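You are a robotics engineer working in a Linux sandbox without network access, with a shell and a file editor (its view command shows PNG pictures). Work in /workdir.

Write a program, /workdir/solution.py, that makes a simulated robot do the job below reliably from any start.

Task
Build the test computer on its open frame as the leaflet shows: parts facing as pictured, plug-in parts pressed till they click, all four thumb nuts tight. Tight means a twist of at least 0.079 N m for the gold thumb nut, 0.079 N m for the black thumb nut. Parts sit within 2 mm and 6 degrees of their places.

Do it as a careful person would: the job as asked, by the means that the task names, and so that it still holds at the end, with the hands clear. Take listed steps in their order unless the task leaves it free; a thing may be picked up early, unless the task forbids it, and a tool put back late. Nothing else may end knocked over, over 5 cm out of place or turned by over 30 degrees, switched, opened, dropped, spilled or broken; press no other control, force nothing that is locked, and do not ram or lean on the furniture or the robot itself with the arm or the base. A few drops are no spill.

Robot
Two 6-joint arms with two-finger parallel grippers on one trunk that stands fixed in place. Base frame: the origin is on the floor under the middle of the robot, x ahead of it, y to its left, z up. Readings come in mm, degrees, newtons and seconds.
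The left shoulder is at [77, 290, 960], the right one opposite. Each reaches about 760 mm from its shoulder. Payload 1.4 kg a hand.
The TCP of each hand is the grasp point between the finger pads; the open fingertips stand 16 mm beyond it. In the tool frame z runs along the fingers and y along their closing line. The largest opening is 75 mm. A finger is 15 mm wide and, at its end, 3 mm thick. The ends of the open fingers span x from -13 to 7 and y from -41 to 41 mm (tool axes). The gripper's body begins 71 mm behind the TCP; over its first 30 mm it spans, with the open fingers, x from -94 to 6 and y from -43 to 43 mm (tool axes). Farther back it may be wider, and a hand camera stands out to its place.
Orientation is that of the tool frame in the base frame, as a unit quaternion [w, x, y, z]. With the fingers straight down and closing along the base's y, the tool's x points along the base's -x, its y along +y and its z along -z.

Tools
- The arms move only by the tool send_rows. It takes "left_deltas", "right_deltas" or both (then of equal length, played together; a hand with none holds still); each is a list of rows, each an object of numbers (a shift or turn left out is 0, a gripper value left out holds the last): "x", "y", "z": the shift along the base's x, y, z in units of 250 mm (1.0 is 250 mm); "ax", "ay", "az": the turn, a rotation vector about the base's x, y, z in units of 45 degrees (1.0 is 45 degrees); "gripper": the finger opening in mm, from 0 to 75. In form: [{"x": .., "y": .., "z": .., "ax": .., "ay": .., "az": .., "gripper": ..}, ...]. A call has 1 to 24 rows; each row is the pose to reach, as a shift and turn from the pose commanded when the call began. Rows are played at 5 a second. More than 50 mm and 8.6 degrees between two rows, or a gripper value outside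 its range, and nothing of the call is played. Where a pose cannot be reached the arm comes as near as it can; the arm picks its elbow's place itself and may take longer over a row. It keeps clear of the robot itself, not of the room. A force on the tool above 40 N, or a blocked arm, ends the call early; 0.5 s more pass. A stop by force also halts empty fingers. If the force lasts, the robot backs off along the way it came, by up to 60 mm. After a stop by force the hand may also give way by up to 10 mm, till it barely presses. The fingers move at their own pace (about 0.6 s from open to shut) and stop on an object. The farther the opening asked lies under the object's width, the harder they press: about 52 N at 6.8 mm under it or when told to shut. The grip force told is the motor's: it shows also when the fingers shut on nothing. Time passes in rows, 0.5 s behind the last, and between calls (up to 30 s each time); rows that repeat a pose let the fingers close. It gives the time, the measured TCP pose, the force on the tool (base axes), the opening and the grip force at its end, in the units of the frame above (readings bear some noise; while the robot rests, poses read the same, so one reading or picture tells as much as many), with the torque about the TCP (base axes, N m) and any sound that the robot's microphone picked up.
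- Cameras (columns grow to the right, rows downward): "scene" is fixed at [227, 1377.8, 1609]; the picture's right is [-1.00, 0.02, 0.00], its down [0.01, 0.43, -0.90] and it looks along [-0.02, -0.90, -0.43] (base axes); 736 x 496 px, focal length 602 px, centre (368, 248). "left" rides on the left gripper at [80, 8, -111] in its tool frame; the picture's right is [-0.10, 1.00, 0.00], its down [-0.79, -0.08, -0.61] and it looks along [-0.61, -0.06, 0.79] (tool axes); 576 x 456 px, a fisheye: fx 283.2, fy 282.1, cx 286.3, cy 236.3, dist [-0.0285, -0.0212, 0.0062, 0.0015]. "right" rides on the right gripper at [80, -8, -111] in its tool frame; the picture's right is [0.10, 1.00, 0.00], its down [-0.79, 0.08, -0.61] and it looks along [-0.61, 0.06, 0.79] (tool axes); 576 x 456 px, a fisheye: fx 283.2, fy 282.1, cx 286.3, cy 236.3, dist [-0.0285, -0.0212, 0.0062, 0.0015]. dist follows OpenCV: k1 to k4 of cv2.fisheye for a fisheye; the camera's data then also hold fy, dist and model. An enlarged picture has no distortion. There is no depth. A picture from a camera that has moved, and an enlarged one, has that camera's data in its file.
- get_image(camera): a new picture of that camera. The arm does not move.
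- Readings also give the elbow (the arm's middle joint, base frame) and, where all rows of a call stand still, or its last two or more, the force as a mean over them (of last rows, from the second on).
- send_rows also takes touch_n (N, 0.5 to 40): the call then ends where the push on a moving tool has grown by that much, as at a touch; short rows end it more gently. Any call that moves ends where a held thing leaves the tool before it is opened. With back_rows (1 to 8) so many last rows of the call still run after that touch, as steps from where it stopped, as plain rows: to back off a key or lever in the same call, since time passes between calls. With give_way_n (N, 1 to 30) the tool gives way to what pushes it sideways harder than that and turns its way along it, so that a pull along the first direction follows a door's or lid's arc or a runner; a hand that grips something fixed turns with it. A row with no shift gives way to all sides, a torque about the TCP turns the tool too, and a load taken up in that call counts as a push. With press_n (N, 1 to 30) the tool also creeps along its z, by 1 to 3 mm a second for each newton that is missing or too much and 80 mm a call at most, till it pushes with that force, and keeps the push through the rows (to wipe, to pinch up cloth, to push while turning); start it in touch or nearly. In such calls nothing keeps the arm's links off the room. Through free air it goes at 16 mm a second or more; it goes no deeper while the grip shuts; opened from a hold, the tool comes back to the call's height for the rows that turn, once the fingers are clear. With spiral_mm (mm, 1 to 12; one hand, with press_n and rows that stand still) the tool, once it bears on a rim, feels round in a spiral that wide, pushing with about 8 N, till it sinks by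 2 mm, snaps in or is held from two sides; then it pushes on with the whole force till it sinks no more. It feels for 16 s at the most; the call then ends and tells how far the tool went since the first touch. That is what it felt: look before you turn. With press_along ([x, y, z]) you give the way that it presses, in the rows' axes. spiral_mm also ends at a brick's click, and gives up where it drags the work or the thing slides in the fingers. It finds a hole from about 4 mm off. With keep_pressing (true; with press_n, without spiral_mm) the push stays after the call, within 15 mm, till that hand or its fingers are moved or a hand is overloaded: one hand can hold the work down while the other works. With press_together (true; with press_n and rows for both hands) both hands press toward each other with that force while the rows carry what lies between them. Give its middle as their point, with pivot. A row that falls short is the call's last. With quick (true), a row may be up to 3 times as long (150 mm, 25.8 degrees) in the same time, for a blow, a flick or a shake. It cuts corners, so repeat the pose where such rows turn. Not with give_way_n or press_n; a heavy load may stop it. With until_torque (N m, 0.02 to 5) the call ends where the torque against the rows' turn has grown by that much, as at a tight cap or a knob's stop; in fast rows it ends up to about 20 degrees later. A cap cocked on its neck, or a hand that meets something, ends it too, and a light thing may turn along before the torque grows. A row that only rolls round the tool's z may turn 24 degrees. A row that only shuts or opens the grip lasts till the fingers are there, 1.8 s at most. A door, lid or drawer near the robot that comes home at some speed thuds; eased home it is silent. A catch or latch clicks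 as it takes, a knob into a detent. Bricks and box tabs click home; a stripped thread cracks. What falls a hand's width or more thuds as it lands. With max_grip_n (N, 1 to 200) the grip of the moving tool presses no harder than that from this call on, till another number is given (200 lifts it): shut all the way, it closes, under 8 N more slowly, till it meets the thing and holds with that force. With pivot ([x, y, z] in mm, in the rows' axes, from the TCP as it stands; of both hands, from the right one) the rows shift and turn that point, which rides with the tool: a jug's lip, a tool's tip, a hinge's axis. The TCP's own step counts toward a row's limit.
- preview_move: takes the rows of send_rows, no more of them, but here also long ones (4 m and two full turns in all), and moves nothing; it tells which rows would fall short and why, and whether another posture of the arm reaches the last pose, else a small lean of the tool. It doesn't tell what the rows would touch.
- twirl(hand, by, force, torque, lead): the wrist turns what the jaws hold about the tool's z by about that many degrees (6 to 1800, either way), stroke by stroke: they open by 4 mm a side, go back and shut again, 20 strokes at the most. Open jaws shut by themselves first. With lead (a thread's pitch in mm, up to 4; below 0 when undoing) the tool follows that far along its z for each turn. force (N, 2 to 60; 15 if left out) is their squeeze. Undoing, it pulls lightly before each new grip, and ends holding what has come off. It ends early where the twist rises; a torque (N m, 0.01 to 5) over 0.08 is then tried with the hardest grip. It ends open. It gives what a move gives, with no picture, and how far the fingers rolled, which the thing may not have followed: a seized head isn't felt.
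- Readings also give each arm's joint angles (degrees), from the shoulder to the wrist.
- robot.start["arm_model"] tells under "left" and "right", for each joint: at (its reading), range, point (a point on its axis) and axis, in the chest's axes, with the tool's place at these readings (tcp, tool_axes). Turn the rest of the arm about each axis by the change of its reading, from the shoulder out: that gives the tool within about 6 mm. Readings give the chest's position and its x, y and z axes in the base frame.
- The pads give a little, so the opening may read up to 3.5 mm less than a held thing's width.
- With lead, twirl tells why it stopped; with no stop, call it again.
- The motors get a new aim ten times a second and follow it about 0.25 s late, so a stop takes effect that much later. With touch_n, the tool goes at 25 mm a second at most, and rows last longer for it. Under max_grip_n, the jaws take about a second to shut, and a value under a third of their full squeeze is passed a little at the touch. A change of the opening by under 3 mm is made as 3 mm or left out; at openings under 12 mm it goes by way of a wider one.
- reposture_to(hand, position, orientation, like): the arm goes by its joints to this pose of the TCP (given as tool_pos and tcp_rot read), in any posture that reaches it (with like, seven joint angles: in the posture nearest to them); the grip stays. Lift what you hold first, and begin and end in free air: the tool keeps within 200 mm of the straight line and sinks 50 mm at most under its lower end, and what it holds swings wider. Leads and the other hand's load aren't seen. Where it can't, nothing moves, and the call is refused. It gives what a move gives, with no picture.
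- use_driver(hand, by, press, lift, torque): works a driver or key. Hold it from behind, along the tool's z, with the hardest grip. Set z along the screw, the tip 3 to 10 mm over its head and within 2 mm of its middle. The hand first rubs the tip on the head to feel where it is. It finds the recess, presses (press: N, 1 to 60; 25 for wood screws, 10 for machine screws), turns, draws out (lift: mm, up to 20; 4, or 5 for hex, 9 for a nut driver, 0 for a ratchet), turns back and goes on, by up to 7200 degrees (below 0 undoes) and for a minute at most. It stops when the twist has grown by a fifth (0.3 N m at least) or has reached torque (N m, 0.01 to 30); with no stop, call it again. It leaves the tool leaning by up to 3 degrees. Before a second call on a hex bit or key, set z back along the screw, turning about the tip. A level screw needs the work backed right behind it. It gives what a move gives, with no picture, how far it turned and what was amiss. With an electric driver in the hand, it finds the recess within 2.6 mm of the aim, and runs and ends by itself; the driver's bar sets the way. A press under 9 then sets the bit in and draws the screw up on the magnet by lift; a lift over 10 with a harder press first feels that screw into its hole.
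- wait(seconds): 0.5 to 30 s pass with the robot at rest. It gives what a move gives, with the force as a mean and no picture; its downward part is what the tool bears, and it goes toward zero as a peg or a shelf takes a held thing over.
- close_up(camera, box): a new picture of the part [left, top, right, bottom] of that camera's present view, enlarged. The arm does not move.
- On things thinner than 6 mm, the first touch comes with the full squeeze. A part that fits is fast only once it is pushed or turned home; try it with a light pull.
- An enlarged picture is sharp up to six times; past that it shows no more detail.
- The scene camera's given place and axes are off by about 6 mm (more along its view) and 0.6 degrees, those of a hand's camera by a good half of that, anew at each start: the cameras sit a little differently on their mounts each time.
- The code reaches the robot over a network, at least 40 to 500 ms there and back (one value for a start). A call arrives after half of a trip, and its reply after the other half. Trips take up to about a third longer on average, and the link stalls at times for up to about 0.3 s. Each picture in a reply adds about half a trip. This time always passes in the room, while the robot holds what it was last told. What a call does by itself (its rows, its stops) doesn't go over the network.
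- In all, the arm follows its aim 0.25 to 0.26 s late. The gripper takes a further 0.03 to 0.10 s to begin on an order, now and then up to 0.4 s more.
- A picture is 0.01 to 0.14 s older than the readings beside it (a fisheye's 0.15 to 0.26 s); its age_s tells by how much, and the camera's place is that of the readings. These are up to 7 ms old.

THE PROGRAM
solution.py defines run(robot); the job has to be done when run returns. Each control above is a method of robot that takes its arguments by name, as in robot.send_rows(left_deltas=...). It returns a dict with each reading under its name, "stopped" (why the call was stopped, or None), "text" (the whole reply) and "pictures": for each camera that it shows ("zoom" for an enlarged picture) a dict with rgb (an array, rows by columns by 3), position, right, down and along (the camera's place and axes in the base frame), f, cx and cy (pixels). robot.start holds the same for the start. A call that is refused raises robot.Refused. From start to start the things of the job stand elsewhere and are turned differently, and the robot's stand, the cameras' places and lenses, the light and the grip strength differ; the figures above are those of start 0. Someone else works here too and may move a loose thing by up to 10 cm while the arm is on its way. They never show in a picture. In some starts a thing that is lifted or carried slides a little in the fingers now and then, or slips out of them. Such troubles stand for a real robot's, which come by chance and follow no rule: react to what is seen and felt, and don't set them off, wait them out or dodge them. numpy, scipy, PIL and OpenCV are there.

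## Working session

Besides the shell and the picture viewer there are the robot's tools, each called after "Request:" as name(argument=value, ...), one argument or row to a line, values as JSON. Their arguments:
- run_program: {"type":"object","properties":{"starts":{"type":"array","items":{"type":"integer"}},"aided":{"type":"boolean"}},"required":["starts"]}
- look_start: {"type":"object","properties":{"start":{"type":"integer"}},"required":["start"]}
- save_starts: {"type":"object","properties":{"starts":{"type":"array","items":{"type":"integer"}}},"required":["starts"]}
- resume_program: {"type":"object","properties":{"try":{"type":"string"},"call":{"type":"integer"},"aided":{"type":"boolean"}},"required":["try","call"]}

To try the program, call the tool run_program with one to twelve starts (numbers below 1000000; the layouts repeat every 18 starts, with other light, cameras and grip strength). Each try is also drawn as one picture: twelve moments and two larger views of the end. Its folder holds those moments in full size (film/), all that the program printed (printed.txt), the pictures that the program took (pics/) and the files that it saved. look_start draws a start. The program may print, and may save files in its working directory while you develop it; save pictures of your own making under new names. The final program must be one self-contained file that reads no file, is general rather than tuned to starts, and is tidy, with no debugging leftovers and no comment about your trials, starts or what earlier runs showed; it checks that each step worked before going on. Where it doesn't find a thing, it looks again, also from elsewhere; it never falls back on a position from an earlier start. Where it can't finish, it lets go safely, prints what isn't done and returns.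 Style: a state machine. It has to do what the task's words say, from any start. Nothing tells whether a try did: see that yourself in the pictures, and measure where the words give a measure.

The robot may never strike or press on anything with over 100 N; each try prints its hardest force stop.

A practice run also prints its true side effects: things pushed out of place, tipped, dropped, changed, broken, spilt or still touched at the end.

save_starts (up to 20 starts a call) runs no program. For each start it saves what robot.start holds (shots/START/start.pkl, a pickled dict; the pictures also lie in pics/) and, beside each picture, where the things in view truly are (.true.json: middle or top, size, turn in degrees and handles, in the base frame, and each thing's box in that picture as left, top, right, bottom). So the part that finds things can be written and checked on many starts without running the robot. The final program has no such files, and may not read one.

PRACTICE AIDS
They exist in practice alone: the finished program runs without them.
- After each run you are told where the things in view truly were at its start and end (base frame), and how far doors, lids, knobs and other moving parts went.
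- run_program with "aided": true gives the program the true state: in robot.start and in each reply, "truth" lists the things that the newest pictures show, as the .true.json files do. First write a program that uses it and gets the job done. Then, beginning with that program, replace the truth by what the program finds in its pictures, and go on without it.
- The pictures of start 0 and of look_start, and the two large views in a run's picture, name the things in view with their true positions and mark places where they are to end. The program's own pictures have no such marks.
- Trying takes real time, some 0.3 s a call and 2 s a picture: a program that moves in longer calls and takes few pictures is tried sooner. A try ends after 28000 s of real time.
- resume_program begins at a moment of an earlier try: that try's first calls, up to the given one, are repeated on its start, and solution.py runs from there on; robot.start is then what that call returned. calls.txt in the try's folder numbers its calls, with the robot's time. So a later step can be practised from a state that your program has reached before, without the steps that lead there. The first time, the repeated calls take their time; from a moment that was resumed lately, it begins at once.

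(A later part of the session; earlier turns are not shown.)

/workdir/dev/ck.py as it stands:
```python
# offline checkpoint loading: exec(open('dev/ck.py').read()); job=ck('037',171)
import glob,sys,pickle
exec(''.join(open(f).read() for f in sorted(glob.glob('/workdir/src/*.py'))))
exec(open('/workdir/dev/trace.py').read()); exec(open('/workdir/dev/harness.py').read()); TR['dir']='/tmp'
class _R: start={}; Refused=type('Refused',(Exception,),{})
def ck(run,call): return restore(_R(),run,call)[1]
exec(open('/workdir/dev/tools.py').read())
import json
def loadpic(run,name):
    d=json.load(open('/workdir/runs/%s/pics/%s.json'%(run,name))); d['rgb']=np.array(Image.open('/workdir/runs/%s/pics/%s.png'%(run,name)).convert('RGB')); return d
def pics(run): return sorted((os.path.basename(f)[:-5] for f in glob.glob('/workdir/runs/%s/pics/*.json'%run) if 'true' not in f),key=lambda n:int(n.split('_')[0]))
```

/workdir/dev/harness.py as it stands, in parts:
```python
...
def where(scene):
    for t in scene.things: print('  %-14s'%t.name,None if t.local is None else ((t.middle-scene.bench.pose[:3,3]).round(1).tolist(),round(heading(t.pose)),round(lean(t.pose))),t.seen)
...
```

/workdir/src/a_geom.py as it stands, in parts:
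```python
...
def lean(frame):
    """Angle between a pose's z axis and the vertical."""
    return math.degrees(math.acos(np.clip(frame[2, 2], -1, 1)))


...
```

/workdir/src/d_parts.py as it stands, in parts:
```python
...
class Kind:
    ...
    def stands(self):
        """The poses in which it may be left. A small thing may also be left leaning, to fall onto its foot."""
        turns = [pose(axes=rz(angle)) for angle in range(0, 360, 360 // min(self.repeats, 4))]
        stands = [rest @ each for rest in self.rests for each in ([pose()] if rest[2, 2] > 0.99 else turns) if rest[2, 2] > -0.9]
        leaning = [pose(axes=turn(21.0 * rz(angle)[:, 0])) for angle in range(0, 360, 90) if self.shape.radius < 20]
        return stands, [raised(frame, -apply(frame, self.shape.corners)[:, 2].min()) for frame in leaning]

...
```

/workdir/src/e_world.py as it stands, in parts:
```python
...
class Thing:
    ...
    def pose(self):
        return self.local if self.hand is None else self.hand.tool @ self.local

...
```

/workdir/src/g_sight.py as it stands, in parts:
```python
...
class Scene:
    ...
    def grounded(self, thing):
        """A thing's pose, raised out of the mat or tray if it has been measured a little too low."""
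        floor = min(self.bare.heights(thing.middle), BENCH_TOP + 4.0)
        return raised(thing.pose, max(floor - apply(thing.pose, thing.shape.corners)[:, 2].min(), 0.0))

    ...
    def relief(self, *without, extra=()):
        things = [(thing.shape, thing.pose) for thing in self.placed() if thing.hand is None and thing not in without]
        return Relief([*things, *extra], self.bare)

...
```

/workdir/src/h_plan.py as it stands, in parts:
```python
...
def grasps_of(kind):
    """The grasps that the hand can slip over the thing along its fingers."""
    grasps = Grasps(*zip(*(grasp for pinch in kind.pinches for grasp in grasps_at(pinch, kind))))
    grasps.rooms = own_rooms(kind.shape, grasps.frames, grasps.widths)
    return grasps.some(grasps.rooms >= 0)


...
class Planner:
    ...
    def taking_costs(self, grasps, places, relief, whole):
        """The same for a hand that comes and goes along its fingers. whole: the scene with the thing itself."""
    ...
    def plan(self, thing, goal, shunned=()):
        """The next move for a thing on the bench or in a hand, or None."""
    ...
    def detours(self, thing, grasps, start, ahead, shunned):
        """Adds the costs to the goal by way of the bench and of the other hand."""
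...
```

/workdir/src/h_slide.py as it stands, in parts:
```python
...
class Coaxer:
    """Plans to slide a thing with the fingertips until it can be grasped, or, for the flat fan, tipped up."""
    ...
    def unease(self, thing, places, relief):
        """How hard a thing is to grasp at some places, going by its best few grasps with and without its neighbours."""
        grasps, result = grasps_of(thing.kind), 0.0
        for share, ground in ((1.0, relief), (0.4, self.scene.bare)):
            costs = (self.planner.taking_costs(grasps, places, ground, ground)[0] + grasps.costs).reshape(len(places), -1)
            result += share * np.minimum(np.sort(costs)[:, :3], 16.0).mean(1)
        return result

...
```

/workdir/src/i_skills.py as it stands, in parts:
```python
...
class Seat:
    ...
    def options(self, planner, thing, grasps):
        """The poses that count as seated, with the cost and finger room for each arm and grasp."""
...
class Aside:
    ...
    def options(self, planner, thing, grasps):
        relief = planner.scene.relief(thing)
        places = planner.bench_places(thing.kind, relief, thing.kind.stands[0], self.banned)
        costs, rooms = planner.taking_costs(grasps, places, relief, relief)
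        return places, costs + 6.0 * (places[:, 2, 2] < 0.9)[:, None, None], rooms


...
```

```bash
cd /workdir; grep -h "checkpoint.*refit" runs/06[4-7]_*/printed.txt | awk '{print $5}' | sort | uniq -c; sed -n 231,480p src/g_sight.py; grep -n "def forget" -A8 src/e_world.py
```

```text
      2 drive
     15 power
    # ---- finding things

    def ground(self, view):
        """For a grid of pixels: the colours expected, and where nothing new can be made out."""
        grid = np.stack(np.meshgrid(*(np.arange(0, size, 2) for size in view.size)), -1)
        x, y, _ = np.moveaxis(apply(inverse(self.bench.pose), view.on_level(grid, BENCH_TOP + 20)), -1, 0)
        inside = (x > BENCH_X[0] - 60) & (x < 330) & (y > BENCH_Y[0] - 50) & (y < BENCH_Y[1] + 30) & view.shows(grid)
        expected = np.full((*inside.shape, 3), np.nan)
        _, colour, normal, _ = cast(self.scenery(), view.eye[:3, 3], view.rays(grid[inside]))
        expected[inside] = shaded(colour, normal)
        return expected

    def spots(self, view, kind, mark, expected):
        """Pixels where a patch of a telling colour shows that nothing known accounts for, the likeliest first."""
        seen = view.blurred(0.7)[::2, ::2]
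        like = likeness(seen, mark.colour)
        if expected is not None and kind.shape.radius < 20:
            like = np.maximum(like, likeness(seen, 0.75 * mark.colour + 0.25 * expected))
        mask = like > 0.4
        if expected is not None:
            known = np.isnan(expected[..., 0]) | (likeness(np.nan_to_num(expected), mark.colour) > 0.4)
            mask &= (like > likeness(seen, expected)) & ~known | (stains(seen, expected, 9.0) > 0.5)
        size = 1 + 2 * (kind.shape.radius > 40)
        mask = cv2.morphologyEx(mask.astype(np.uint8), cv2.MORPH_OPEN, np.ones((2, 2) if size == 1 else (size, size)))
        mask = cv2.morphologyEx(mask, cv2.MORPH_CLOSE, np.ones((size, size)))
        _, _, stats, centres = cv2.connectedComponentsWithStats(mask)
        found = []
        for cells, pixel in zip(stats[1:, cv2.CC_STAT_AREA], 2 * centres[1:]):
            area = cells * (2 * view.grain(view.on_level(pixel, BENCH_TOP + 10))) ** 2
            if 0.1 * mark.patch < area < min(6 * kind.shape.radius ** 2, 12 * mark.patch) and view.rays(pixel)[2] < -0.25:
                crowded = 0.0 if expected is None or kind.shape.radius > 20 else 1.0 - self.plainness(view, pixel, expected)
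                found.append((abs(math.log(area / mark.patch)) + 5.0 * crowded, pixel))
        return [pixel for _, pixel in sorted(found, key=lambda entry: entry[0])]

    @staticmethod
    def plainness(view, pixel, expected):
        """How well the surroundings of a small thing at a pixel look as they should."""
        ring = np.array([rz(angle)[:2, 0] for angle in range(0, 360, 15)]) * 19.0 / view.grain(view.on_level(pixel, BENCH_TOP + 10))
        x, y = np.clip((pixel + ring) / 2, 0, np.array(expected.shape[1::-1]) - 1).astype(int).T
        return likeness(view.blurred(0.7)[2 * y, 2 * x], expected[y, x]).mean()

    def clues(self, view, thing, expected):
        """Marks and pixels worth a closer look. A thing that was lost may show any of its colours, not far from where it was."""
        kind = thing.kind
        if thing.last is None:
            return [(kind.marks[0], pixel) for pixel in self.spots(view, kind, kind.marks[0], expected)[:4]]
        found = [(gap(pose(view.on_level(pixel, BENCH_TOP + 10)), thing.last)[0] + 25 * rank, mark, pixel)
                 for mark in kind.marks for rank, pixel in enumerate(self.spots(view, kind, mark, expected))]
        return [(mark, pixel) for far, mark, pixel in sorted(found, key=lambda entry: entry[0])[:5] if far < 400 or kind.shape.radius < 20]

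    def support(self, point):
        """Height of what lies under a point."""
        fixed = [(thing.shape, thing.pose) for thing in (self.bench, self.computer) if thing.local is not None]
        offsets = np.array([(0, 0, 0), (4, 0, 0), (-4, 0, 0), (0, 4, 0), (0, -4, 0)])
        drops = [cast(fixed, np.r_[point[:2], BENCH_TOP + 300] + offset, -UP[None])[0][0] for offset in offsets]
        return BENCH_TOP + 300 - min(np.median(drops), 300.0)

    def resting(self, kind, mark, origin, ray):
        """Poses on level ground that put a coloured patch on a ray, each with the rank of the side that it rests on."""
        for rank, rest in enumerate(kind.rests):
            height = apply(rest, mark.at)[2]
            floor = self.support(along_to(origin, ray, BENCH_TOP + height))
            for yaw in range(0, 360 // kind.repeats if abs(rest[2, 2]) > 0.99 else 360, 30):
                frame = pose(axes=rz(yaw)) @ rest
                yield shifted(frame, along_to(origin, ray, floor + height) - apply(frame, mark.at)), rank

    def guesses(self, view, thing, mark, ray):
        """Rated poses on level ground that put a coloured patch near a ray: the best ones, and the best on each side."""
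        kind, others, random, rated = thing.kind, self.scenery(thing), np.random.default_rng(0), []
        for frame, rank in self.resting(kind, mark, view.eye[:3, 3], ray):
            jitter = random.normal(size=(48, 6)) * (*[0.1 * kind.shape.radius + max(0.5, view.grain(frame[:3, 3]))] * 2, 0, 0, 0, 8)
            frames = twisted(frame, apply(frame, kind.shape.middle), jitter * (np.arange(48) > 0)[:, None])
            scores = Pattern(view, kind.shape, frame, others).rate(frames)
            rated.append((scores.max(), frames[scores.argmax()], rank))
        rated.sort(key=lambda entry: -entry[0] * (1.0 if entry[2] == 0 else 0.96))
        ranks = [rank for *_, rank in rated]
        rated = [entry[:2] for k, entry in enumerate(rated) if k < 3 or ranks[:k].count(ranks[k]) < 1 + (len(kind.rests) < 4)]
        return sorted(rated, key=lambda entry: -entry[0])[:8]

    def evidence(self, view, thing, point):
        return Evidence(view, thing.shape, self.scenery(thing), point)

    def tumbled(self, view, thing, mark, ray):
        """Rated poses of a fallen thing near a ray, which may lean on whatever is there."""
        kind, origin, ground, random = thing.kind, view.eye[:3, 3], self.relief(thing), np.random.default_rng(0)
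        point = origin + ray * min(cast(self.scenery(thing), origin, ray[None])[0][0] - 8.0, 900.0)
        evidence, radius = self.evidence(view, thing, point), kind.shape.radius
        probes = kind.shape.middle + radius * np.array([UP, -UP] + [(1, 0, 0)] * (kind.repeats == 1))

        def bettered(frames, count, spread, keep):
            jitter = random.normal(size=(count, len(frames), 6)) * spread * np.repeat((0.12 * radius, 9.0), 3)
            jitter[0], jitter[:count // 3, :, 3:5] = 0.0, 0.0
            tries = twisted(frames, placed(frames, kind.shape.middle[None])[:, 0], jitter)
            tries = ground.lowered(kind, tries.reshape(-1, 4, 4), ray)
            gains = evidence.rate(tries)[0]
            best = gains.reshape(count, -1).argmax(0) * len(frames) + np.arange(len(frames))
            best = best[spaced(placed(tries[best], probes).reshape(len(best), -1), np.argsort(-gains[best]), 0.6 * radius, keep)]
            return tries[best], gains[best]

        axes = [rz(yaw) @ rest[:3, :3] for rest in kind.rests for yaw in range(0, 360, 15)] * 3
        axes = np.concatenate([axes, Rotation.random(1200, random_state=0).as_matrix()])
        frames = np.array([pose(point - each @ mark.at, each) for each in axes])
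        for stage in ((3, 1.2, 50), (30, 1.0, 24), (40, 0.7, 12), (50, 0.4, 12)):
            frames, gains = bettered(frames, *stage)
        flips = [turned_about(pose(), kind.shape.middle, flip) for flip in SQUARE_TURNS]
        frames = np.concatenate([frames, frames[0] @ np.array(flips)])
        for stage in ((24, 0.4, 10), (50, 0.2, 4)):
            frames, gains = bettered(frames, *stage)
        return [(gain, frame) for gain, frame in zip(gains, frames) if gain >= gains[0] - 0.3 * abs(gains[0])]

    def try_pose(self, arm, view, thing, frame, spread):
        """Fits a thing from a guess that was read off this picture. Gives the fit and the belief that goes with it."""
        before = self.belief.covariance.copy()
        thing.put(frame, variances(spread * (80, 80, 1, 1, 1, 10)))
        rows = thing.rows(thing.middle) - arm.calibration.eye_rows(arm.posture, thing.middle)
        self.belief.tie(across_sight(view, thing.middle) @ rows[:3], np.eye(2) * (0.06 * thing.shape.radius + 0.6) ** 2)
        match = self.match(arm, view, thing)
        match.belief, self.belief.covariance, thing.local = self.belief.covariance, before, None
        return match

    def identify(self, arm, view, thing, mark, pixel):
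        """Looks whether a coloured patch is the thing, and how it lies. One that was lost may lean on something."""
        ray, fallen = view.rays(pixel), thing.last is not None and thing is not self.computer
        guess, least = (self.tumbled, (0.15, 0.25)) if fallen else (self.guesses, (0.2, 0.3) if thing.shape.radius < 20 else (0.25, 0.35))
        guesses = guess(view, thing, mark, ray)
        trace("guess", thing.name, guesses[0][0], apply(guesses[0][1], thing.shape.middle))
        if guesses[0][0] < least[0]:
            return False
        if thing.shape.radius < 90 * view.grain(guesses[0][1][:3, 3]):
            view = self.zoom(arm, apply(guesses[0][1], thing.shape.corners), 0.5 * thing.shape.radius)
            guesses = guess(view, thing, mark, ray)
            trace("guess", thing.name, guesses[0][0], apply(guesses[0][1], thing.shape.middle))
            if guesses[0][0] < least[1]:
                return False
        if fallen and guesses[0][0] > 0.7:
            guesses += self.guesses(view, thing, mark, ray)
        return self.recognise(arm, view, thing, [frame for _, frame in guesses], 30 < thing.shape.radius < 120)

    def recognise(self, arm, view, thing, frames, tilted, rival=0.0):
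        """Takes the thing to be where it best fits a picture from some guesses, if it fits well."""
        spreads = [TILTED if tilted or gap(frame, settled(thing.kind, frame, 0.0))[1] > 3 else LYING for frame in frames]
        matches = [self.try_pose(arm, view, thing, frame, spread) for frame, spread in zip(frames, spreads)]
        best = max(matches, key=lambda match: match.quality + np.interp(lean(match.frame), (20, 40, 140, 160), (0.03, 0, 0, -0.05)))
        least = 0.56 if thing.shape.radius < 20 else 0.52
        if thing.last is not None:
            gain, area = np.ravel(self.evidence(view, thing, apply(best.frame, thing.shape.middle)).rate(best.frame[None]))
            least += np.interp(gain / (area + 0.05), (0.0, 0.2, 0.5, 1.2), (0.2, 0.06, 0.0, -0.05))
            trace("   cand", [(round(m.quality, 2), round(lean(m.frame))) for m in matches], gain / (area + 0.05), area, least)
        good = best.quality >= max(least, rival) and self.exposure(view, thing, best.frame) > 0.65
        trace("identify", thing.name, best, good, view, self)
        if good:
            self.belief.covariance, thing.local, thing.hand, thing.seen = best.belief, best.guess, None, True
            self.adopt(thing, best)
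            view.eye, thing.certain = arm.eye, thing.name != "fan"
            (self.turn_nut if thing.certain else self.turn_fan)(view, thing)
        return good

    def turn_fan(self, view, fan):
        """Takes the fan to be turned as its hub and its blades tell, if a picture shows one of its faces well."""
        frame, origin = fan.pose, view.eye[:3, 3]
        eye = apply(inverse(frame), origin)

        def seen(radii, angles):
            points = np.array([rx(angle) @ (12.5 * np.sign(eye[0]), radius, 0) for radius in radii for angle in angles])
            sights, pixels = apply(frame, points) - origin, view.project(apply(frame, points))
            free = view.shows(pixels) & (cast(self.scenery(fan), origin, unit(sights))[0] > np.linalg.norm(sights, axis=1))
            return unit(points - eye)[free], tones(sample(view.blurred(0.7), pixels))[free], free.mean()

        _, hub, hub_share = seen((4, 9), range(0, 360, 30))
        _, housing, housing_share = seen((42,), [corner + aside for corner in range(45, 360, 90) for aside in (-13, 13)])
        rays, blades, share = seen((16.5, 18, 23, 24, 28.5, 29.5, 34.5), [angle for angle in range(0, 360, 2) if abs(angle % 90 - 45) > 7])
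        if abs(unit(eye)[0]) < 0.5 or view.grain(fan.middle) > 0.7 or min(hub_share, housing_share, share) < 0.45:
            return
        bright = np.median(hub[:, 0]) - np.median(housing[:, 0]) > 0.45
        turns, rotor = [rz(0 if bright == (eye[0] < 0) else 180) @ rx(roll) for roll in range(0, 360, 90)], rotor_model()
        fits = np.array([np.corrcoef(np.isfinite(rotor.cast(eye @ axes, rays @ axes)[0]), blades[:, 1].clip(0, 1))[0, 1] for axes in turns])
        trace("blades", unit(eye)[0], share, np.median(hub[:, 0]) - np.median(housing[:, 0]), fits)
        if fits.max() > max(0.25, np.sort(fits)[-2] + 0.13):
            fan.local, fan.certain = fan.local @ pose(axes=turns[fits.argmax()]), True

    def turn_nut(self, view, thing):
        """Takes a nut to be the other way round if its foot shows no hole, or its top shows one. Gives whether it does."""
        frame, top, toward = thing.pose, thing.shape.high[2], unit(view.eye[:3, 3] - thing.middle)
        end, circle = top * (frame[:3, 2] @ toward > 0), np.array([rz(angle)[0] for angle in range(0, 360, 20)])

        def brightness(points):
            return sample(view.blurred(1.0), view.project(apply(frame, points + end * UP))).sum(-1)

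        if not thing.kind.bored or abs(frame[:3, 2] @ toward) < 0.4 or view.grain(thing.middle) > 0.6:
            return False
        contrast = min(brightness(0.8 * circle + off).mean() for off in 1.0 * circle) / np.percentile(brightness(4.0 * circle), 35)
        trace("hole", thing.name, end, contrast, frame[:3, 2] @ toward)
        if contrast > 0.5 if end else contrast < 0.8:
            return False
        thing.local = thing.local @ pose(top * UP, rx(180))
        return True

    def reconsider(self, arm, thing):
        """Takes a small thing to lie on another side if that fits a picture clearly better. Gives whether it does."""
        view, mark, frame = self.zoom(arm, apply(thing.pose, thing.shape.corners)), thing.kind.marks[0], thing.local
        quality = self.match(arm, view, thing).quality
        if quality > 0.45 and self.turn_nut(view, thing):
            return True
        guesses = self.guesses(view, thing, mark, unit(apply(frame, mark.at) - view.eye[:3, 3])) if quality < 0.62 else []
        frames = [guess for _, guess in guesses if 37 < lean(inverse(frame) @ guess) <= (143 if thing.kind.bored else 180)]
        if frames and self.recognise(arm, view, thing, frames, False, quality + 0.07):
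            return True
        thing.local = frame
        return False

    def look_back(self, arm, thing):
        """Looks closely for a lost thing: as it last stood, back in its holder, and anywhere near."""
        view = self.zoom(arm, [(*thing.last[:2, 3], BENCH_TOP + 15)], thing.shape.radius + 50.0)
        frames = [home for home in self.homes(thing) if all(gap(home, other.pose)[0] > 10 for other in self.placed())]
        points = apply(thing.last, thing.kind.skin)
        fall = max((points[:, 2] - self.relief().heights(points)).min(), 0.0)
        frames = [frame for frame in frames + [raised(thing.last, -fall)] * int(fall < 25) if self.exposure(view, thing, frame) > 0.65]
        if not (frames and self.recognise(arm, view, thing, frames, True)):
            self.find_missing(arm, view)

    def plainly_shown(self, view, thing):
        return view.grain(thing.middle) < 0.25 + 0.1 * min(thing.shape.radius, 14.0) and self.exposure(view, thing) > 0.7

    def looks_right(self, view, thing):
        """Whether the colours in a wide picture are much as the thing should make them."""
        jitter = np.random.default_rng(0).normal(size=(60, 6)) * (2.5, 2.5, 0.5, 0, 0, 1)
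        pattern = Pattern(view, thing.shape, thing.pose, self.scenery(thing))
        return pattern.rate(twisted(thing.pose, thing.middle, jitter)).max() > 0.42

    def scan(self, arm):
        """Takes a wide picture, checks what is known against it and looks in it for what is missing."""
        view = self.picture(arm)
        for thing in sorted(self.things, key=lambda thing: -thing.shape.radius):
            if thing.local is not None and thing.hand is None and self.plainly_shown(view, thing):
                if not (thing.seen and self.looks_right(view, thing)):
                    if not self.look_at(arm, thing, SETTLED if thing.seen else STILL, NUDGED if thing.seen else None, 0.38):
                        thing.forget()
                    view.eye = arm.eye
        self.find_missing(arm, view)

    def find_missing(self, arm, view):
        expected = None
        for thing in sorted(self.things, key=lambda thing: -thing.shape.radius):
            if thing.local is None:
                expected = self.ground(view) if expected is None else expected
                if any(self.identify(arm, view, thing, *clue) for clue in self.clues(view, thing, expected)):
                    expected, view.eye = None, arm.eye
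170:    def forget(self):
171-        self.last, self.local, self.hand, self.seen = self.pose, None, None, False
172-
173-    def correct(self, change):
174-        if self.local is not None:
175-            self.local = twisted(self.local, apply(self.local, self.shape.middle), change)
176-
177-    def rows(self, point):
178-        """How the thing's twist about a point depends on the filter's state."""
```

```bash
cd /workdir; n=$(grep -n "GIVING UP" runs/067_start130/printed.txt | cut -d: -f1 | tr '\n' ' '); echo $n; grep -n -E "^(coax|dragged|Trouble|choose|!!!)" runs/067_start130/printed.txt | awk -F: '$1>1' | tail -60 | cut -c1-150 | uniq -f1 -c | tail -50
```

```text
915 1024
      1 624:choose memory deliver right 3.59 12.4 [-0.01  0.   -1.  ] [380.68  39.21 763.87]
      1 652:choose cooler pick right 25.1 50.4 [ 0.81  0.4  -0.43] [ 498.56 -401.86  809.13]
      1 660:choose cooler pick right 25.06 50.4 [ 0.8   0.4  -0.44] [ 496.01 -402.23  808.08]
      1 669:choose cooler pick right 25.04 50.4 [ 0.8   0.4  -0.44] [ 495.37 -402.63  807.28]
      1 688:choose cooler pick right 25.2 50.4 [ 0.81  0.4  -0.42] [ 500.54 -403.75  804.89]
      1 697:choose cooler pick right 25.08 50.4 [ 0.8   0.4  -0.44] [ 495.3  -402.27  809.54]
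      1 710:choose cooler pick right 25.06 50.4 [ 0.81  0.39 -0.44] [ 495.48 -401.67  809.1 ]
      1 724:choose cooler pick right 25.15 50.4 [ 0.81  0.4  -0.43] [ 495.32 -401.88  808.04]
      1 731:choose cooler pick right 25.03 50.4 [ 0.8   0.4  -0.44] [ 494.63 -402.14  808.35]
      1 740:choose cooler pick right 25.11 50.4 [ 0.81  0.4  -0.43] [ 499.27 -401.86  809.54]
      1 784:choose cooler pick right 25.07 50.4 [ 0.81  0.4  -0.44] [ 495.09 -402.11  809.03]
      1 793:choose cooler pick right 25.02 50.4 [ 0.8   0.4  -0.44] [ 495.58 -402.47  807.73]
      1 802:choose cooler pick right 25.01 50.4 [ 0.8   0.4  -0.45] [ 494.28 -401.74  808.34]
      1 811:choose cooler pick right 25.04 50.4 [ 0.81  0.4  -0.44] [ 499.   -403.12  807.5 ]
      1 820:choose cooler pick right 25.06 50.4 [ 0.8   0.4  -0.44] [ 495.19 -402.37  809.25]
      1 844:choose cooler pick right 25.16 50.4 [ 0.81  0.41 -0.43] [ 495.02 -402.18  810.48]
      1 853:choose cooler pick right 25.02 50.4 [ 0.8   0.4  -0.44] [ 495.78 -402.68  807.79]
      1 863:choose cooler pick right 25.03 50.4 [ 0.8   0.4  -0.44] [ 498.61 -401.84  808.19]
      8 892:Trouble in 'search': no cooler is to be seen
      1 915:!!!! GIVING UP cooler
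      1 920:choose button
      1 922:coax button drag left -41.48 0.0 [-24.89  29.81   0.  ] [585.01  44.95 759.87]
      1 925:dragged [-24.89  29.81   0.  ] [-26.25  27.6   -0.88] [ 2.3 -1.6  3.5]
      1 928:choose button
      1 930:coax button drag left -40.47 0.0 [-0.78 33.94  0.  ] [585.02  74.98 759.9 ]
      1 933:dragged [-0.78 33.94  0.  ] [-0.72 34.22 -0.93] [ 1.  -2.6  3.8]
      1 935:choose button
      1 937:coax button drag left -40.46 0.0 [-0.36 32.98  0.  ] [585.03 105.   759.92]
      1 940:dragged [-0.36 32.98  0.  ] [-0.36 33.61 -0.58] [ 0.9 -1.5  4.1]
      1 942:choose button
      1 945:Trouble in 'make_room': the button cannot be got hold of
      1 952:choose button
      1 955:Trouble in 'make_room': the button cannot be got hold of
      1 962:choose button
      1 965:Trouble in 'make_room': the button cannot be got hold of
      1 972:choose button
      1 975:Trouble in 'make_room': the button cannot be got hold of
      1 982:choose button
      1 985:Trouble in 'make_room': the button cannot be got hold of
      1 992:choose button
      1 995:Trouble in 'make_room': the button cannot be got hold of
      1 1003:choose button
      1 1006:Trouble in 'make_room': the button cannot be got hold of
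      1 1014:choose button
      1 1017:Trouble in 'make_room': the button cannot be got hold of
      1 1024:!!!! GIVING UP button
      1 1025:choose drive pick right 4.71 20.4 [ 0.26  0.   -0.97] [ 481.79 -273.18  744.25]
      1 1032:choose drive deliver right 2.57 20.4 [ 0.25  0.01 -0.97] [480.58 -79.71 751.38]
      1 1063:choose card pick right 14.33 30.1 [ 0.5  -0.02 -0.87] [ 501.28 -338.69  744.1 ]
      1 1069:choose card deliver right 10.89 30.1 [ 0.5   0.01 -0.87] [458.05 116.81 763.76]
```

```bash
cd /workdir; sed -n 916,962p runs/067_start130/printed.txt | cut -c1-170; grep -n "^class Move" -B2 -A8 src/h_plan.py; sed -n '/^class Planner/,/def prod/p' src/h_plan.py
```

```text
== checkpoint 941 search cooler t=2276 real=3461
guess cooler 0.93 [ 531.45 -394.49  774.36]
   cand [(0.67, 118), (0.65, 117), (0.65, 116), (0.21, 173), (0.23, 88), (0.19, 92), (0.23, 42), (0.28, 50), (0.27, 50)] 0.54 1.27 0.52
249 iden cooler        ok  q0.67 s0.75 c0.59 n321 su1.5 tw[ 3.7 -0.  -4.3  0.  -7.3 -5.6] @[ 495.3 -402.2  808.9]
choose button
== checkpoint 943 coax button t=2279 real=3468
coax button drag left -41.48 0.0 [-24.89  29.81   0.  ] [585.01  44.95 759.87]
== checkpoint 943 drag button t=2279 real=3469
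250 meas button        ok  q0.73 s0.85 c0.62 n535 su0.4 tw[-0.2  0.6 -0.2 -0.   0.1 -0.1] @[609.8  15.8 759.7]
dragged [-24.89  29.81   0.  ] [-26.25  27.6   -0.88] [ 2.3 -1.6  3.5]
swinging [ 0.01  0.1  -0.33  0.4   0.11 -0.06]
251 meas button        ok  q0.68 s0.85 c0.55 n399 su0.5 tw[ 0.7 -4.2  0.4 -0.2  0.1  0. ] @[585.8  40.8 760.2]
choose button
== checkpoint 956 coax button t=2309 real=3493
coax button drag left -40.47 0.0 [-0.78 33.94  0.  ] [585.02  74.98 759.9 ]
== checkpoint 956 drag button t=2309 real=3493
252 meas button        ok  q0.63 s0.79 c0.51 n593 su1.0 tw[-0.6 -1.  -0.1 -0.1  0.  -0.1] @[585.2  40.1 759.8]
dragged [-0.78 33.94  0.  ] [-0.72 34.22 -0.93] [ 1.  -2.6  3.8]
253 meas button        ok  q0.62 s0.79 c0.49 n468 su0.4 tw[ 0.3 -3.1  0.2 -0.1  0.   0.1] @[585.3  71.9 760.1]
choose button
== checkpoint 968 coax button t=2332 real=3513
coax button drag left -40.46 0.0 [-0.36 32.98  0.  ] [585.03 105.   759.92]
== checkpoint 968 drag button t=2332 real=3514
254 meas button        ok  q0.67 s0.78 c0.58 n456 su1.1 tw[-1.  -1.6 -0.3 -0.1  0.1 -0.3] @[584.4  70.4 759.6]
dragged [-0.36 32.98  0.  ] [-0.36 33.61 -0.58] [ 0.9 -1.5  4.1]
255 meas button        ok  q0.67 s0.77 c0.57 n353 su1.1 tw[ 1.3 -8.7 -0.3 -0.1  0.1 -0.5] @[586.3  96.3 759.7]
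choose button
== checkpoint 979 coax button t=2354 real=3533
== checkpoint 979 make_room button t=2354 real=3533
Trouble in 'make_room': the button cannot be got hold of
== checkpoint 979 recover button t=2354 real=3533
== checkpoint 982 review button t=2360 real=3537
guess button 0.95 [582.96  95.49 751.2 ]
guess button 0.72 [583.9   95.33 751.06]
   cand [(0.6, 180), (0.39, 135), (0.47, 116), (0.41, 94), (0.6, 180), (0.6, 180), (0.44, 90), (0.47, 90), (0.44, 0), (0.44, 0)] 0.61 1.06 0.55
256 iden button        ok  q0.60 s0.77 c0.47 n333 su1.0 tw[ 2.8 -0.  -2.4  0.   0.1  4.1] @[585.5  94.9 758.7]
choose button
== checkpoint 986 coax button t=2365 real=3550
== checkpoint 986 make_room button t=2365 real=3550
Trouble in 'make_room': the button cannot be got hold of
== checkpoint 986 recover button t=2365 real=3550
== checkpoint 988 review button t=2371 real=3554
guess button 0.73 [585.17  94.2  750.52]
guess button 0.96 [586.25  93.42 750.31]
   cand [(0.65, 114), (0.71, 180), (0.63, 90), (0.6, 151), (0.71, 180), (0.71, 180), (0.63, 90), (0.63, 90), (0.48, 0), (0.48, 0)] 0.88 0.94 0.53
257 iden button        ok  q0.71 s0.82 c0.61 n364 su0.6 tw[ 0.3 -1.3 -1.3 -0.   0.1 -1.5] @[585.4  94.3 759.8]
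choose button
220-
221-
222:class Move:
223-    """What to do next with a thing: the arm, its grasp, the thing's pose and the opening to come or go with."""
224-
225-    def __init__(self, action, arm, grasp, width, place, opening, cost, shift=None):
226-        self.action, self.arm, self.grasp, self.width = action, arm, grasp, width
227-        self.place, self.opening, self.cost, self.shift = place, opening, cost, shift
228-
229-
230-def towed(thing, point, shift, steps=6):
class Planner:
    """Finds the cheapest way to bring a thing to a goal, regrasping it on the bench or in the air where needed."""

    REGRASP, HANDOVER = 12.0, 10.0

    def __init__(self, scene):
        self.scene, self.arms = scene, scene.arms

    def reach_costs(self, arm, tools, relief):
        """How awkward tool poses are for an arm; infinite where it can't take them."""
        q = arm.calibration.roughly(tools)
        room = leeway(q)
        good = (room > 1.0) & off_trunk(tools)
        good[good] = relief.under(arm.chain.motors(tools[good], q[good]))
        return np.where(good, 16.0 / (np.maximum(room, 0) + 2.0) + (np.maximum(60.0 - q[..., 2], 0) / 14) ** 2, np.inf)

    def standing_costs(self, grasps, places, relief, upright=1.0, care=1.0, steep=0.4):
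        """Cost and finger room for each place, arm and grasp, for a thing that is taken or left from above."""
        tools = places[:, None] @ grasps.frames
        costs = np.full((len(places), 2, len(grasps.frames)), np.inf)
        where = np.nonzero(tools[..., 2, 2] < -steep)
        tools = tools[where]
        above = tools.copy()
        above[:, 2, 3] += 25.0
        spare = np.array([arm.calibration.leeway(above) for arm in self.arms])
        reach = np.where(spare > -2, [self.reach_costs(arm, tools, relief) for arm in self.arms] + 0.4 * np.maximum(4 - spare, 0), np.inf)
        room = np.full(len(tools), -1)
        useful = np.isfinite(reach).any(0)
        room[useful] = np.minimum(relief.room(tools[useful], grasps.widths[where[1]][useful]), grasps.rooms[where[1]][useful])
        tilt = np.degrees(np.arccos(-np.maximum(tools[:, 2, 2], -1)))
        costs[where[0], :, where[1]] = (care * reach + np.array([2.5, 0.8, 0.0, np.inf])[room] + upright * (tilt / 35) ** 2
                                        + (upright - 1) * (tilt / 35) ** 4).T
        rooms = np.zeros((len(places), len(grasps.frames)), int)
        rooms[where] = room
        return costs, rooms

    def taking_costs(self, grasps, places, relief, whole):
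        """The same for a hand that comes and goes along its fingers. whole: the scene with the thing itself."""
        costs, rooms = self.standing_costs(grasps, places, relief, steep=0.12)
        place, index = np.nonzero(np.isfinite(costs).any(1))
        tools = places[place] @ grasps.frames[index] @ backed(STAND_OFF)
        free = (whole.room(tools, grasps.widths[index] + 2 * Relief.GAPS[rooms[place, index]], 1) >= 0) & off_trunk(tools)
        q = np.array([arm.calibration.roughly(tools) for arm in self.arms])
        free = free & (leeway(drawn_in(q)) > 0) & (q[..., 2] > STRAIGHT + 3.0)
        costs[place, :, index] += np.where(free, 0.3 * np.maximum(LEAST_BEND - q[..., 2], 0.0), np.inf).T
        return costs, rooms

    def free_spots(self, relief, radius, banned=None):
        """Bare places on the mat and the trays with room for a thing: some near each arm and some near both."""
        heights = relief.plain if banned is None else np.maximum(relief.plain, banned.plain)
        space = sum(cv2.distanceTransform((np.abs(heights - floor) < 1.0).astype(np.uint8), cv2.DIST_L2, 5)[::10, ::10]
                    for floor in (BENCH_TOP, BENCH_TOP + 4.0))
        inland = relief.spaces(-1.0, np.inf)[::10, ::10]
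        cells = np.argwhere((space > radius + 10) & (inland > radius + 24))
        points = np.c_[cells * 10 + Relief.CORNER, heights[::10, ::10][tuple(cells.T)]]
        distances = [np.linalg.norm(points[:, :2] - arm.chain.base[:2], axis=1) for arm in self.arms]
        roominess = (3.0 * np.minimum(space - radius, 35) + 1.5 * np.minimum(inland - radius, 130))[tuple(cells.T)]
        chosen = [spaced(points, np.argsort(1.5 * np.abs(distance - 380) - roominess + 0.25 * np.abs(points[:, 1])), 60.0, count)
                  for distance, count in zip([*distances, np.maximum(*distances)], (4, 4, 3))]
        return points[np.unique(np.concatenate(chosen)).astype(int)]

    def bench_places(self, kind, relief, rests, banned=None):
        spots = self.free_spots(relief, 0.8 * kind.shape.radius, banned)
        return np.array([pose(spot, rz(yaw)) @ rest for spot in spots for rest in rests for yaw in range(0, 360, 45)]).reshape(-1, 4, 4)

    def air_places(self, kind):
        """Poses for handing a thing over, far enough in from the bench's edge for it to land there if it slips."""
        count, x = 400, np.clip(apply(self.scene.bench.pose, (BENCH_X[0] + 105, 0, 0))[0], 370, 470)
        random = np.random.default_rng(1)
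        places = np.tile(np.eye(4), (count, 1, 1))
        places[:, :3, :3] = Rotation.random(count, random_state=1).as_matrix()
        middles = random.uniform((x, -50, 935), (x + 70, 50, 965), (count, 3))
        places[:, :3, 3] = middles - places[:, :3, :3] @ kind.shape.middle
        return places

    def air_costs(self, grasps, places, relief):
        """Cost for each place, arm and grasp of holding a thing in the air with the hand on its own side."""
        tools = places[:, None] @ grasps.frames
        costs = np.full((len(places), 2, len(grasps.frames)), np.inf)
        for k, arm in enumerate(self.arms):
            where = np.nonzero((tools[..., 2, 2] < -0.15) & (arm.chain.mirror * tools[..., 1, 2] < -0.1))
            back = tools[where] @ backed(STAND_OFF)
            costs[where[0], k, where[1]] = np.where((arm.calibration.leeway(back) > 3) & off_trunk(back),
                                                    self.reach_costs(arm, tools[where], relief) + 1.0 + back[:, 2, 2], np.inf)
        return costs

    def jostling(self, side, own, others):
        """For all pairs of poses of one hand and of the other, a cost for the closeness of their cameras and wrist motors."""
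        bulges = [np.concatenate([placed(tools, arm.calibration.mount[None, :3, 3]),
                                  arm.chain.motors(tools, arm.calibration.roughly(tools))[:, :2]], axis=1).reshape(-1, 3)
                  for arm, tools in ((self.arms[side], own), (self.arms[1 - side], others))]
        apart = cdist(*bulges).reshape(len(own), 3, len(others), 3).min((1, 3))
        return np.where(apart > 60.0, np.maximum(80.0 - apart, 0.0) / 5, np.inf)

    def plan(self, thing, goal, shunned=()):
        """The next move for a thing on the bench or in a hand, or None."""
        grasps = grasps_of(thing.kind)
        if thing.hand is None:
            thing.square_up()
            start, rooms = self.taking_costs(grasps, self.scene.grounded(thing)[None], self.scene.relief(thing), self.scene.relief())
            start = start[0] + grasps.costs + self.penalties(grasps, shunned)
        else:
            held = [one_grasp(thing.kind, inverse(thing.local) @ backed(back), thing.width) for back in SHALLOWER]
            grasps = Grasps(*(np.concatenate([getattr(each, field) for each in (*held, grasps)]) for field in vars(grasps)))
            grasps.costs[:len(held)] = np.inf
            start = np.full((2, len(grasps.frames)), np.inf)
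            start[self.arms.index(thing.hand), :len(held)] = SHALLOWER ** 2
        if not np.isfinite(start).any():
            return None
        stations = [("deliver", *goal.options(self, thing, grasps))]
        ahead = {"deliver": stations[0][2]}
        if (start + ahead["deliver"].min(0, initial=np.inf)).min() > start.min() + goal.good_enough:
            stations += self.detours(thing, grasps, start, ahead, shunned)
        totals = [ahead[action] + start for action, *_ in stations]
        choice = int(np.argmin([total.min(initial=np.inf) for total in totals]))
        if not np.isfinite(totals[choice]).any():
            return None
        action, places, _, leaving = stations[choice]
        place, side, index = np.unravel_index(totals[choice].argmin(), totals[choice].shape)
        cost, width = totals[choice].min(), grasps.widths[index]
        if thing.hand is None:
            return Move("pick", self.arms[side], grasps.frames[index], width, thing.pose, width + 2 * Relief.GAPS[rooms[0, index]], cost)
        if action == "hand_over":
            index = leaving[place, side, index]
            width = grasps.widths[index]
            return Move(action, self.arms[1 - side], grasps.frames[index], width, places[place], width + 16, cost)
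        return Move(action, self.arms[side], grasps.frames[index], width, places[place], width + 2 * Relief.GAPS[leaving[place, index]], cost)

    def penalties(self, grasps, shunned):
        """Makes grasps dearer that are like ones that have failed."""
        result = np.zeros((2, len(grasps.frames)))
        for arm, frame in shunned:
            near = np.linalg.norm(grasps.frames[:, :3, 3] - frame[:3, 3], axis=1) < 12
            result[self.arms.index(arm)] += 3.0 * (near & (np.einsum("kij,ij->k", grasps.frames[:, :3, :3], frame[:3, :3]) > 2.9))
        return result

    def detours(self, thing, grasps, start, ahead, shunned):
        """Adds the costs to the goal by way of the bench and of the other hand."""
        kind, relief = thing.kind, self.scene.relief(thing)
        taking = grasps.costs + self.penalties(grasps, shunned)
        firm, leaning = kind.stands
        spots = self.bench_places(kind, relief, firm + leaning)
        standing, rooms = self.taking_costs(grasps, spots, relief, relief)
        after = np.arange(len(spots)).reshape(-1, len(firm + leaning), 8)
        after[:, len(firm):] = after[:, :1]
        meetings = self.air_places(kind)
        holding = self.air_costs(grasps, meetings, relief) if kind.shape.radius > 25 else np.zeros((0, 2, len(grasps.frames)))
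        partners = np.zeros(holding.shape, int)
        crowded = crowding(grasps) if len(holding) else None
        value = ahead["deliver"].min(0, initial=np.inf)
        for _ in range(4):
            ahead["put_down"] = standing + (standing + taking + value).min((1, 2), keepdims=True)[after.ravel()] + self.REGRASP
            ahead["hand_over"] = np.full(holding.shape, np.inf)
            for place, side in itertools.product(range(len(holding)), (0, 1)):
                onward = holding[place, 1 - side] + taking[1 - side] + value[1 - side]
                givers, takers = np.flatnonzero(np.isfinite(holding[place, side])), np.flatnonzero(np.isfinite(onward))
                if len(givers) and len(takers):
                    pairs = crowded[np.ix_(givers, takers)] + onward[takers]
                    pairs += self.jostling(side, meetings[place] @ grasps.frames[givers], meetings[place] @ grasps.frames[takers])
                    ahead["hand_over"][place, side, givers] = holding[place, side, givers] + pairs.min(1) + self.HANDOVER
                    partners[place, side, givers] = takers[pairs.argmin(1)]
            value = np.min([costs.min(0, initial=np.inf) for costs in ahead.values()], axis=0)
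            if np.isfinite(start + value).any():
                break
        return [("put_down", spots, standing, rooms), ("hand_over", meetings, holding, partners)]

    def prod(self, thing, place, attempt):
```

```bash
cd /workdir; cat > /tmp/t2.py <<'E'
exec(open('/workdir/dev/ck.py').read())
np.set_printoptions(precision=1,suppress=True,linewidth=150)
job=ck('067_start130',979)
where(job.scene)
th=job.thing; pl=job.planner; sc=job.scene
print(job.goal.name, th.pose, lean(th.pose))
grasps=grasps_of(th.kind)
start,rooms=pl.taking_costs(grasps,sc.grounded(th)[None],sc.relief(th),sc.relief())
start=start[0]+grasps.costs
print('start finite',np.isfinite(start).sum(1),start.min(1))
for s,k in np.argwhere(np.isfinite(start))[:20]: print(s,k,start[s,k],grasps.frames[k][:3,2],(th.pose@grasps.frames[k])[:3,2])
opt=job.goal.options(pl,th,grasps); print('deliver finite',np.isfinite(opt[1]).sum((0,2)), opt[1].min())
ahead={'deliver':opt[1]}
st=pl.detours(th,grasps,start,ahead,[])
print('spots',len(st[0][1]),np.isfinite(st[0][2]).sum((0,2)), np.unique(st[0][1][:,:2,3].round(-1),axis=0))
print('ahead put_down',np.isfinite(ahead['put_down']).sum((0,2)), np.isfinite(ahead['put_down']+start).sum())
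print(pl.plan(th,job.goal))
rel=sc.relief(th); print('unease',Coaxer(pl).unease(th,sc.grounded(th)[None],rel))
print([lean(r) for r in th.kind.stands[0]],[lean(r) for r in th.kind.stands[1]])
E
python3 /tmp/t2.py; grep -n '"button"' -A4 src/d_parts.py | cut -c1-220; grep -n "def button_model" -A8 src/d_models.py
```

```text
  drive          ([-19.8, -567.8, 54.3], 0, 0) True
  card           ([-0.4, -624.7, 42.7], 0, 1) True
  cooler         ([33.9, -689.0, 30.5], 2, 118) True
  fan            ([-180.2, -731.2, 13.1], 39, 90) True
  frame          ([-57.5, -273.9, 30.8], 1, 0) True
  button         ([84.5, -197.8, 9.4], 42, 180) True
button [[  0.7   0.7  -0.  586.1]
 [  0.7  -0.7  -0.   96.6]
 [ -0.   -0.   -1.  759.9]
 [  0.    0.    0.    1. ]] 179.72343072939813
start finite [3 0] [2.6 inf]
0 34 4.378394527299028 [0.  0.7 0.7] [ 0.5 -0.5 -0.7]
0 36 5.577255509582361 [0.  0.5 0.9] [ 0.3 -0.4 -0.9]
0 38 2.6119983620711373 [0.  0.5 0.9] [ 0.3 -0.4 -0.9]
deliver finite [16 36] 0.806684253256887
spots 648 [5964 4020] [[ 290.  -10.]
 [ 290.    0.]
 [ 290.   10.]
 [ 300.  -70.]
 [ 300.  -60.]
 [ 300.  -50.]
 [ 300.  -10.]
 [ 300.    0.]
 [ 300.   10.]
 [ 300.   50.]
 [ 300.   60.]
 [ 300.   70.]
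 [ 310.  -70.]
 [ 310.  -60.]
 [ 310.  -50.]
 [ 310.  -10.]
 [ 310.   -0.]
 [ 310.   10.]
 [ 310.   50.]
 [ 310.   60.]
 [ 310.   70.]
 [ 320.  -70.]
 [ 320.  -60.]
 [ 320.  -50.]
 [ 320.   50.]
 [ 320.   60.]
 [ 320.   70.]
 [ 390.  330.]
 [ 390.  340.]
 [ 390.  350.]
 [ 400.  210.]
 [ 400.  220.]
 [ 400.  230.]
 [ 400.  330.]
 [ 400.  340.]
 [ 400.  350.]
 [ 410. -430.]
 [ 410. -420.]
 [ 410. -410.]
 [ 410. -260.]
 [ 410. -250.]
 [ 410. -240.]
 [ 410.  210.]
 [ 410.  220.]
 [ 410.  230.]
 [ 410.  330.]
 [ 410.  340.]
 [ 410.  350.]
 [ 420. -430.]
 [ 420. -420.]
 [ 420. -410.]
 [ 420. -260.]
 [ 420. -250.]
 [ 420. -240.]
 [ 420.  210.]
 [ 420.  220.]
 [ 420.  230.]
 [ 430. -430.]
 [ 430. -420.]
 [ 430. -410.]
 [ 430. -260.]
 [ 430. -250.]
 [ 430. -240.]
 [ 430.  280.]
 [ 430.  290.]
 [ 430.  300.]
 [ 440.  280.]
 [ 440.  290.]
 [ 440.  300.]
 [ 450.  280.]
 [ 450.  290.]
 [ 450.  300.]
 [ 480. -240.]
 [ 480. -230.]
 [ 480. -220.]
 [ 490. -240.]
 [ 490. -230.]
 [ 490. -220.]
 [ 500. -240.]
 [ 500. -230.]
 [ 500. -220.]]
ahead put_down [5964 4020] 0
None
unease [5.7]
[0.0, 89.99999999990999, 89.99999999990999, 89.99999999990999, 89.99999999990999] [21.0, 21.0, 21.0, 21.0]
112:        "button": Kind(button_model(), BLACK, 0.1, square_pinches(16, (0.8, 17.1)), 4),
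113-        "drive": Kind(drive_model(), (70, 126, 130), 0.6, [Pinch((0, 0, 50), ALONG_Y, 7, 70, 100),
114-                                                           Pinch((0, 0, 40), ALONG_X, 70, 7, 50, (6.0,))]),
115-        "card": Kind(card_model(), ((128, 60, 62), BLACK), 1.5, card, crown=(0, 9.5)),
116-    }
119:def button_model():
120-    foot, body = (-7.2, 7.2), (-8, 8)
121-    return Shape([Solid(oblong(foot, foot, 0), oblong(body, body, 0.8), BLACK), box(body, body, (0.8, 17.1), BLACK),
122-                  rod(0, 0, 12.5, (17.1, 21.1), (46, 108, 60))])
123-
124-
125-def memory_model():
126-    section = [(-3.4, 7), (3.4, 7), (3.4, 31.7), (2.3, 32.8), (-2.3, 32.8), (-3.4, 31.7)]
127-    return Shape([Solid(*(level(section, y)[:, [0, 2, 1]] for y in (-66.3, 66.3)), (94, 72, 140)),
```

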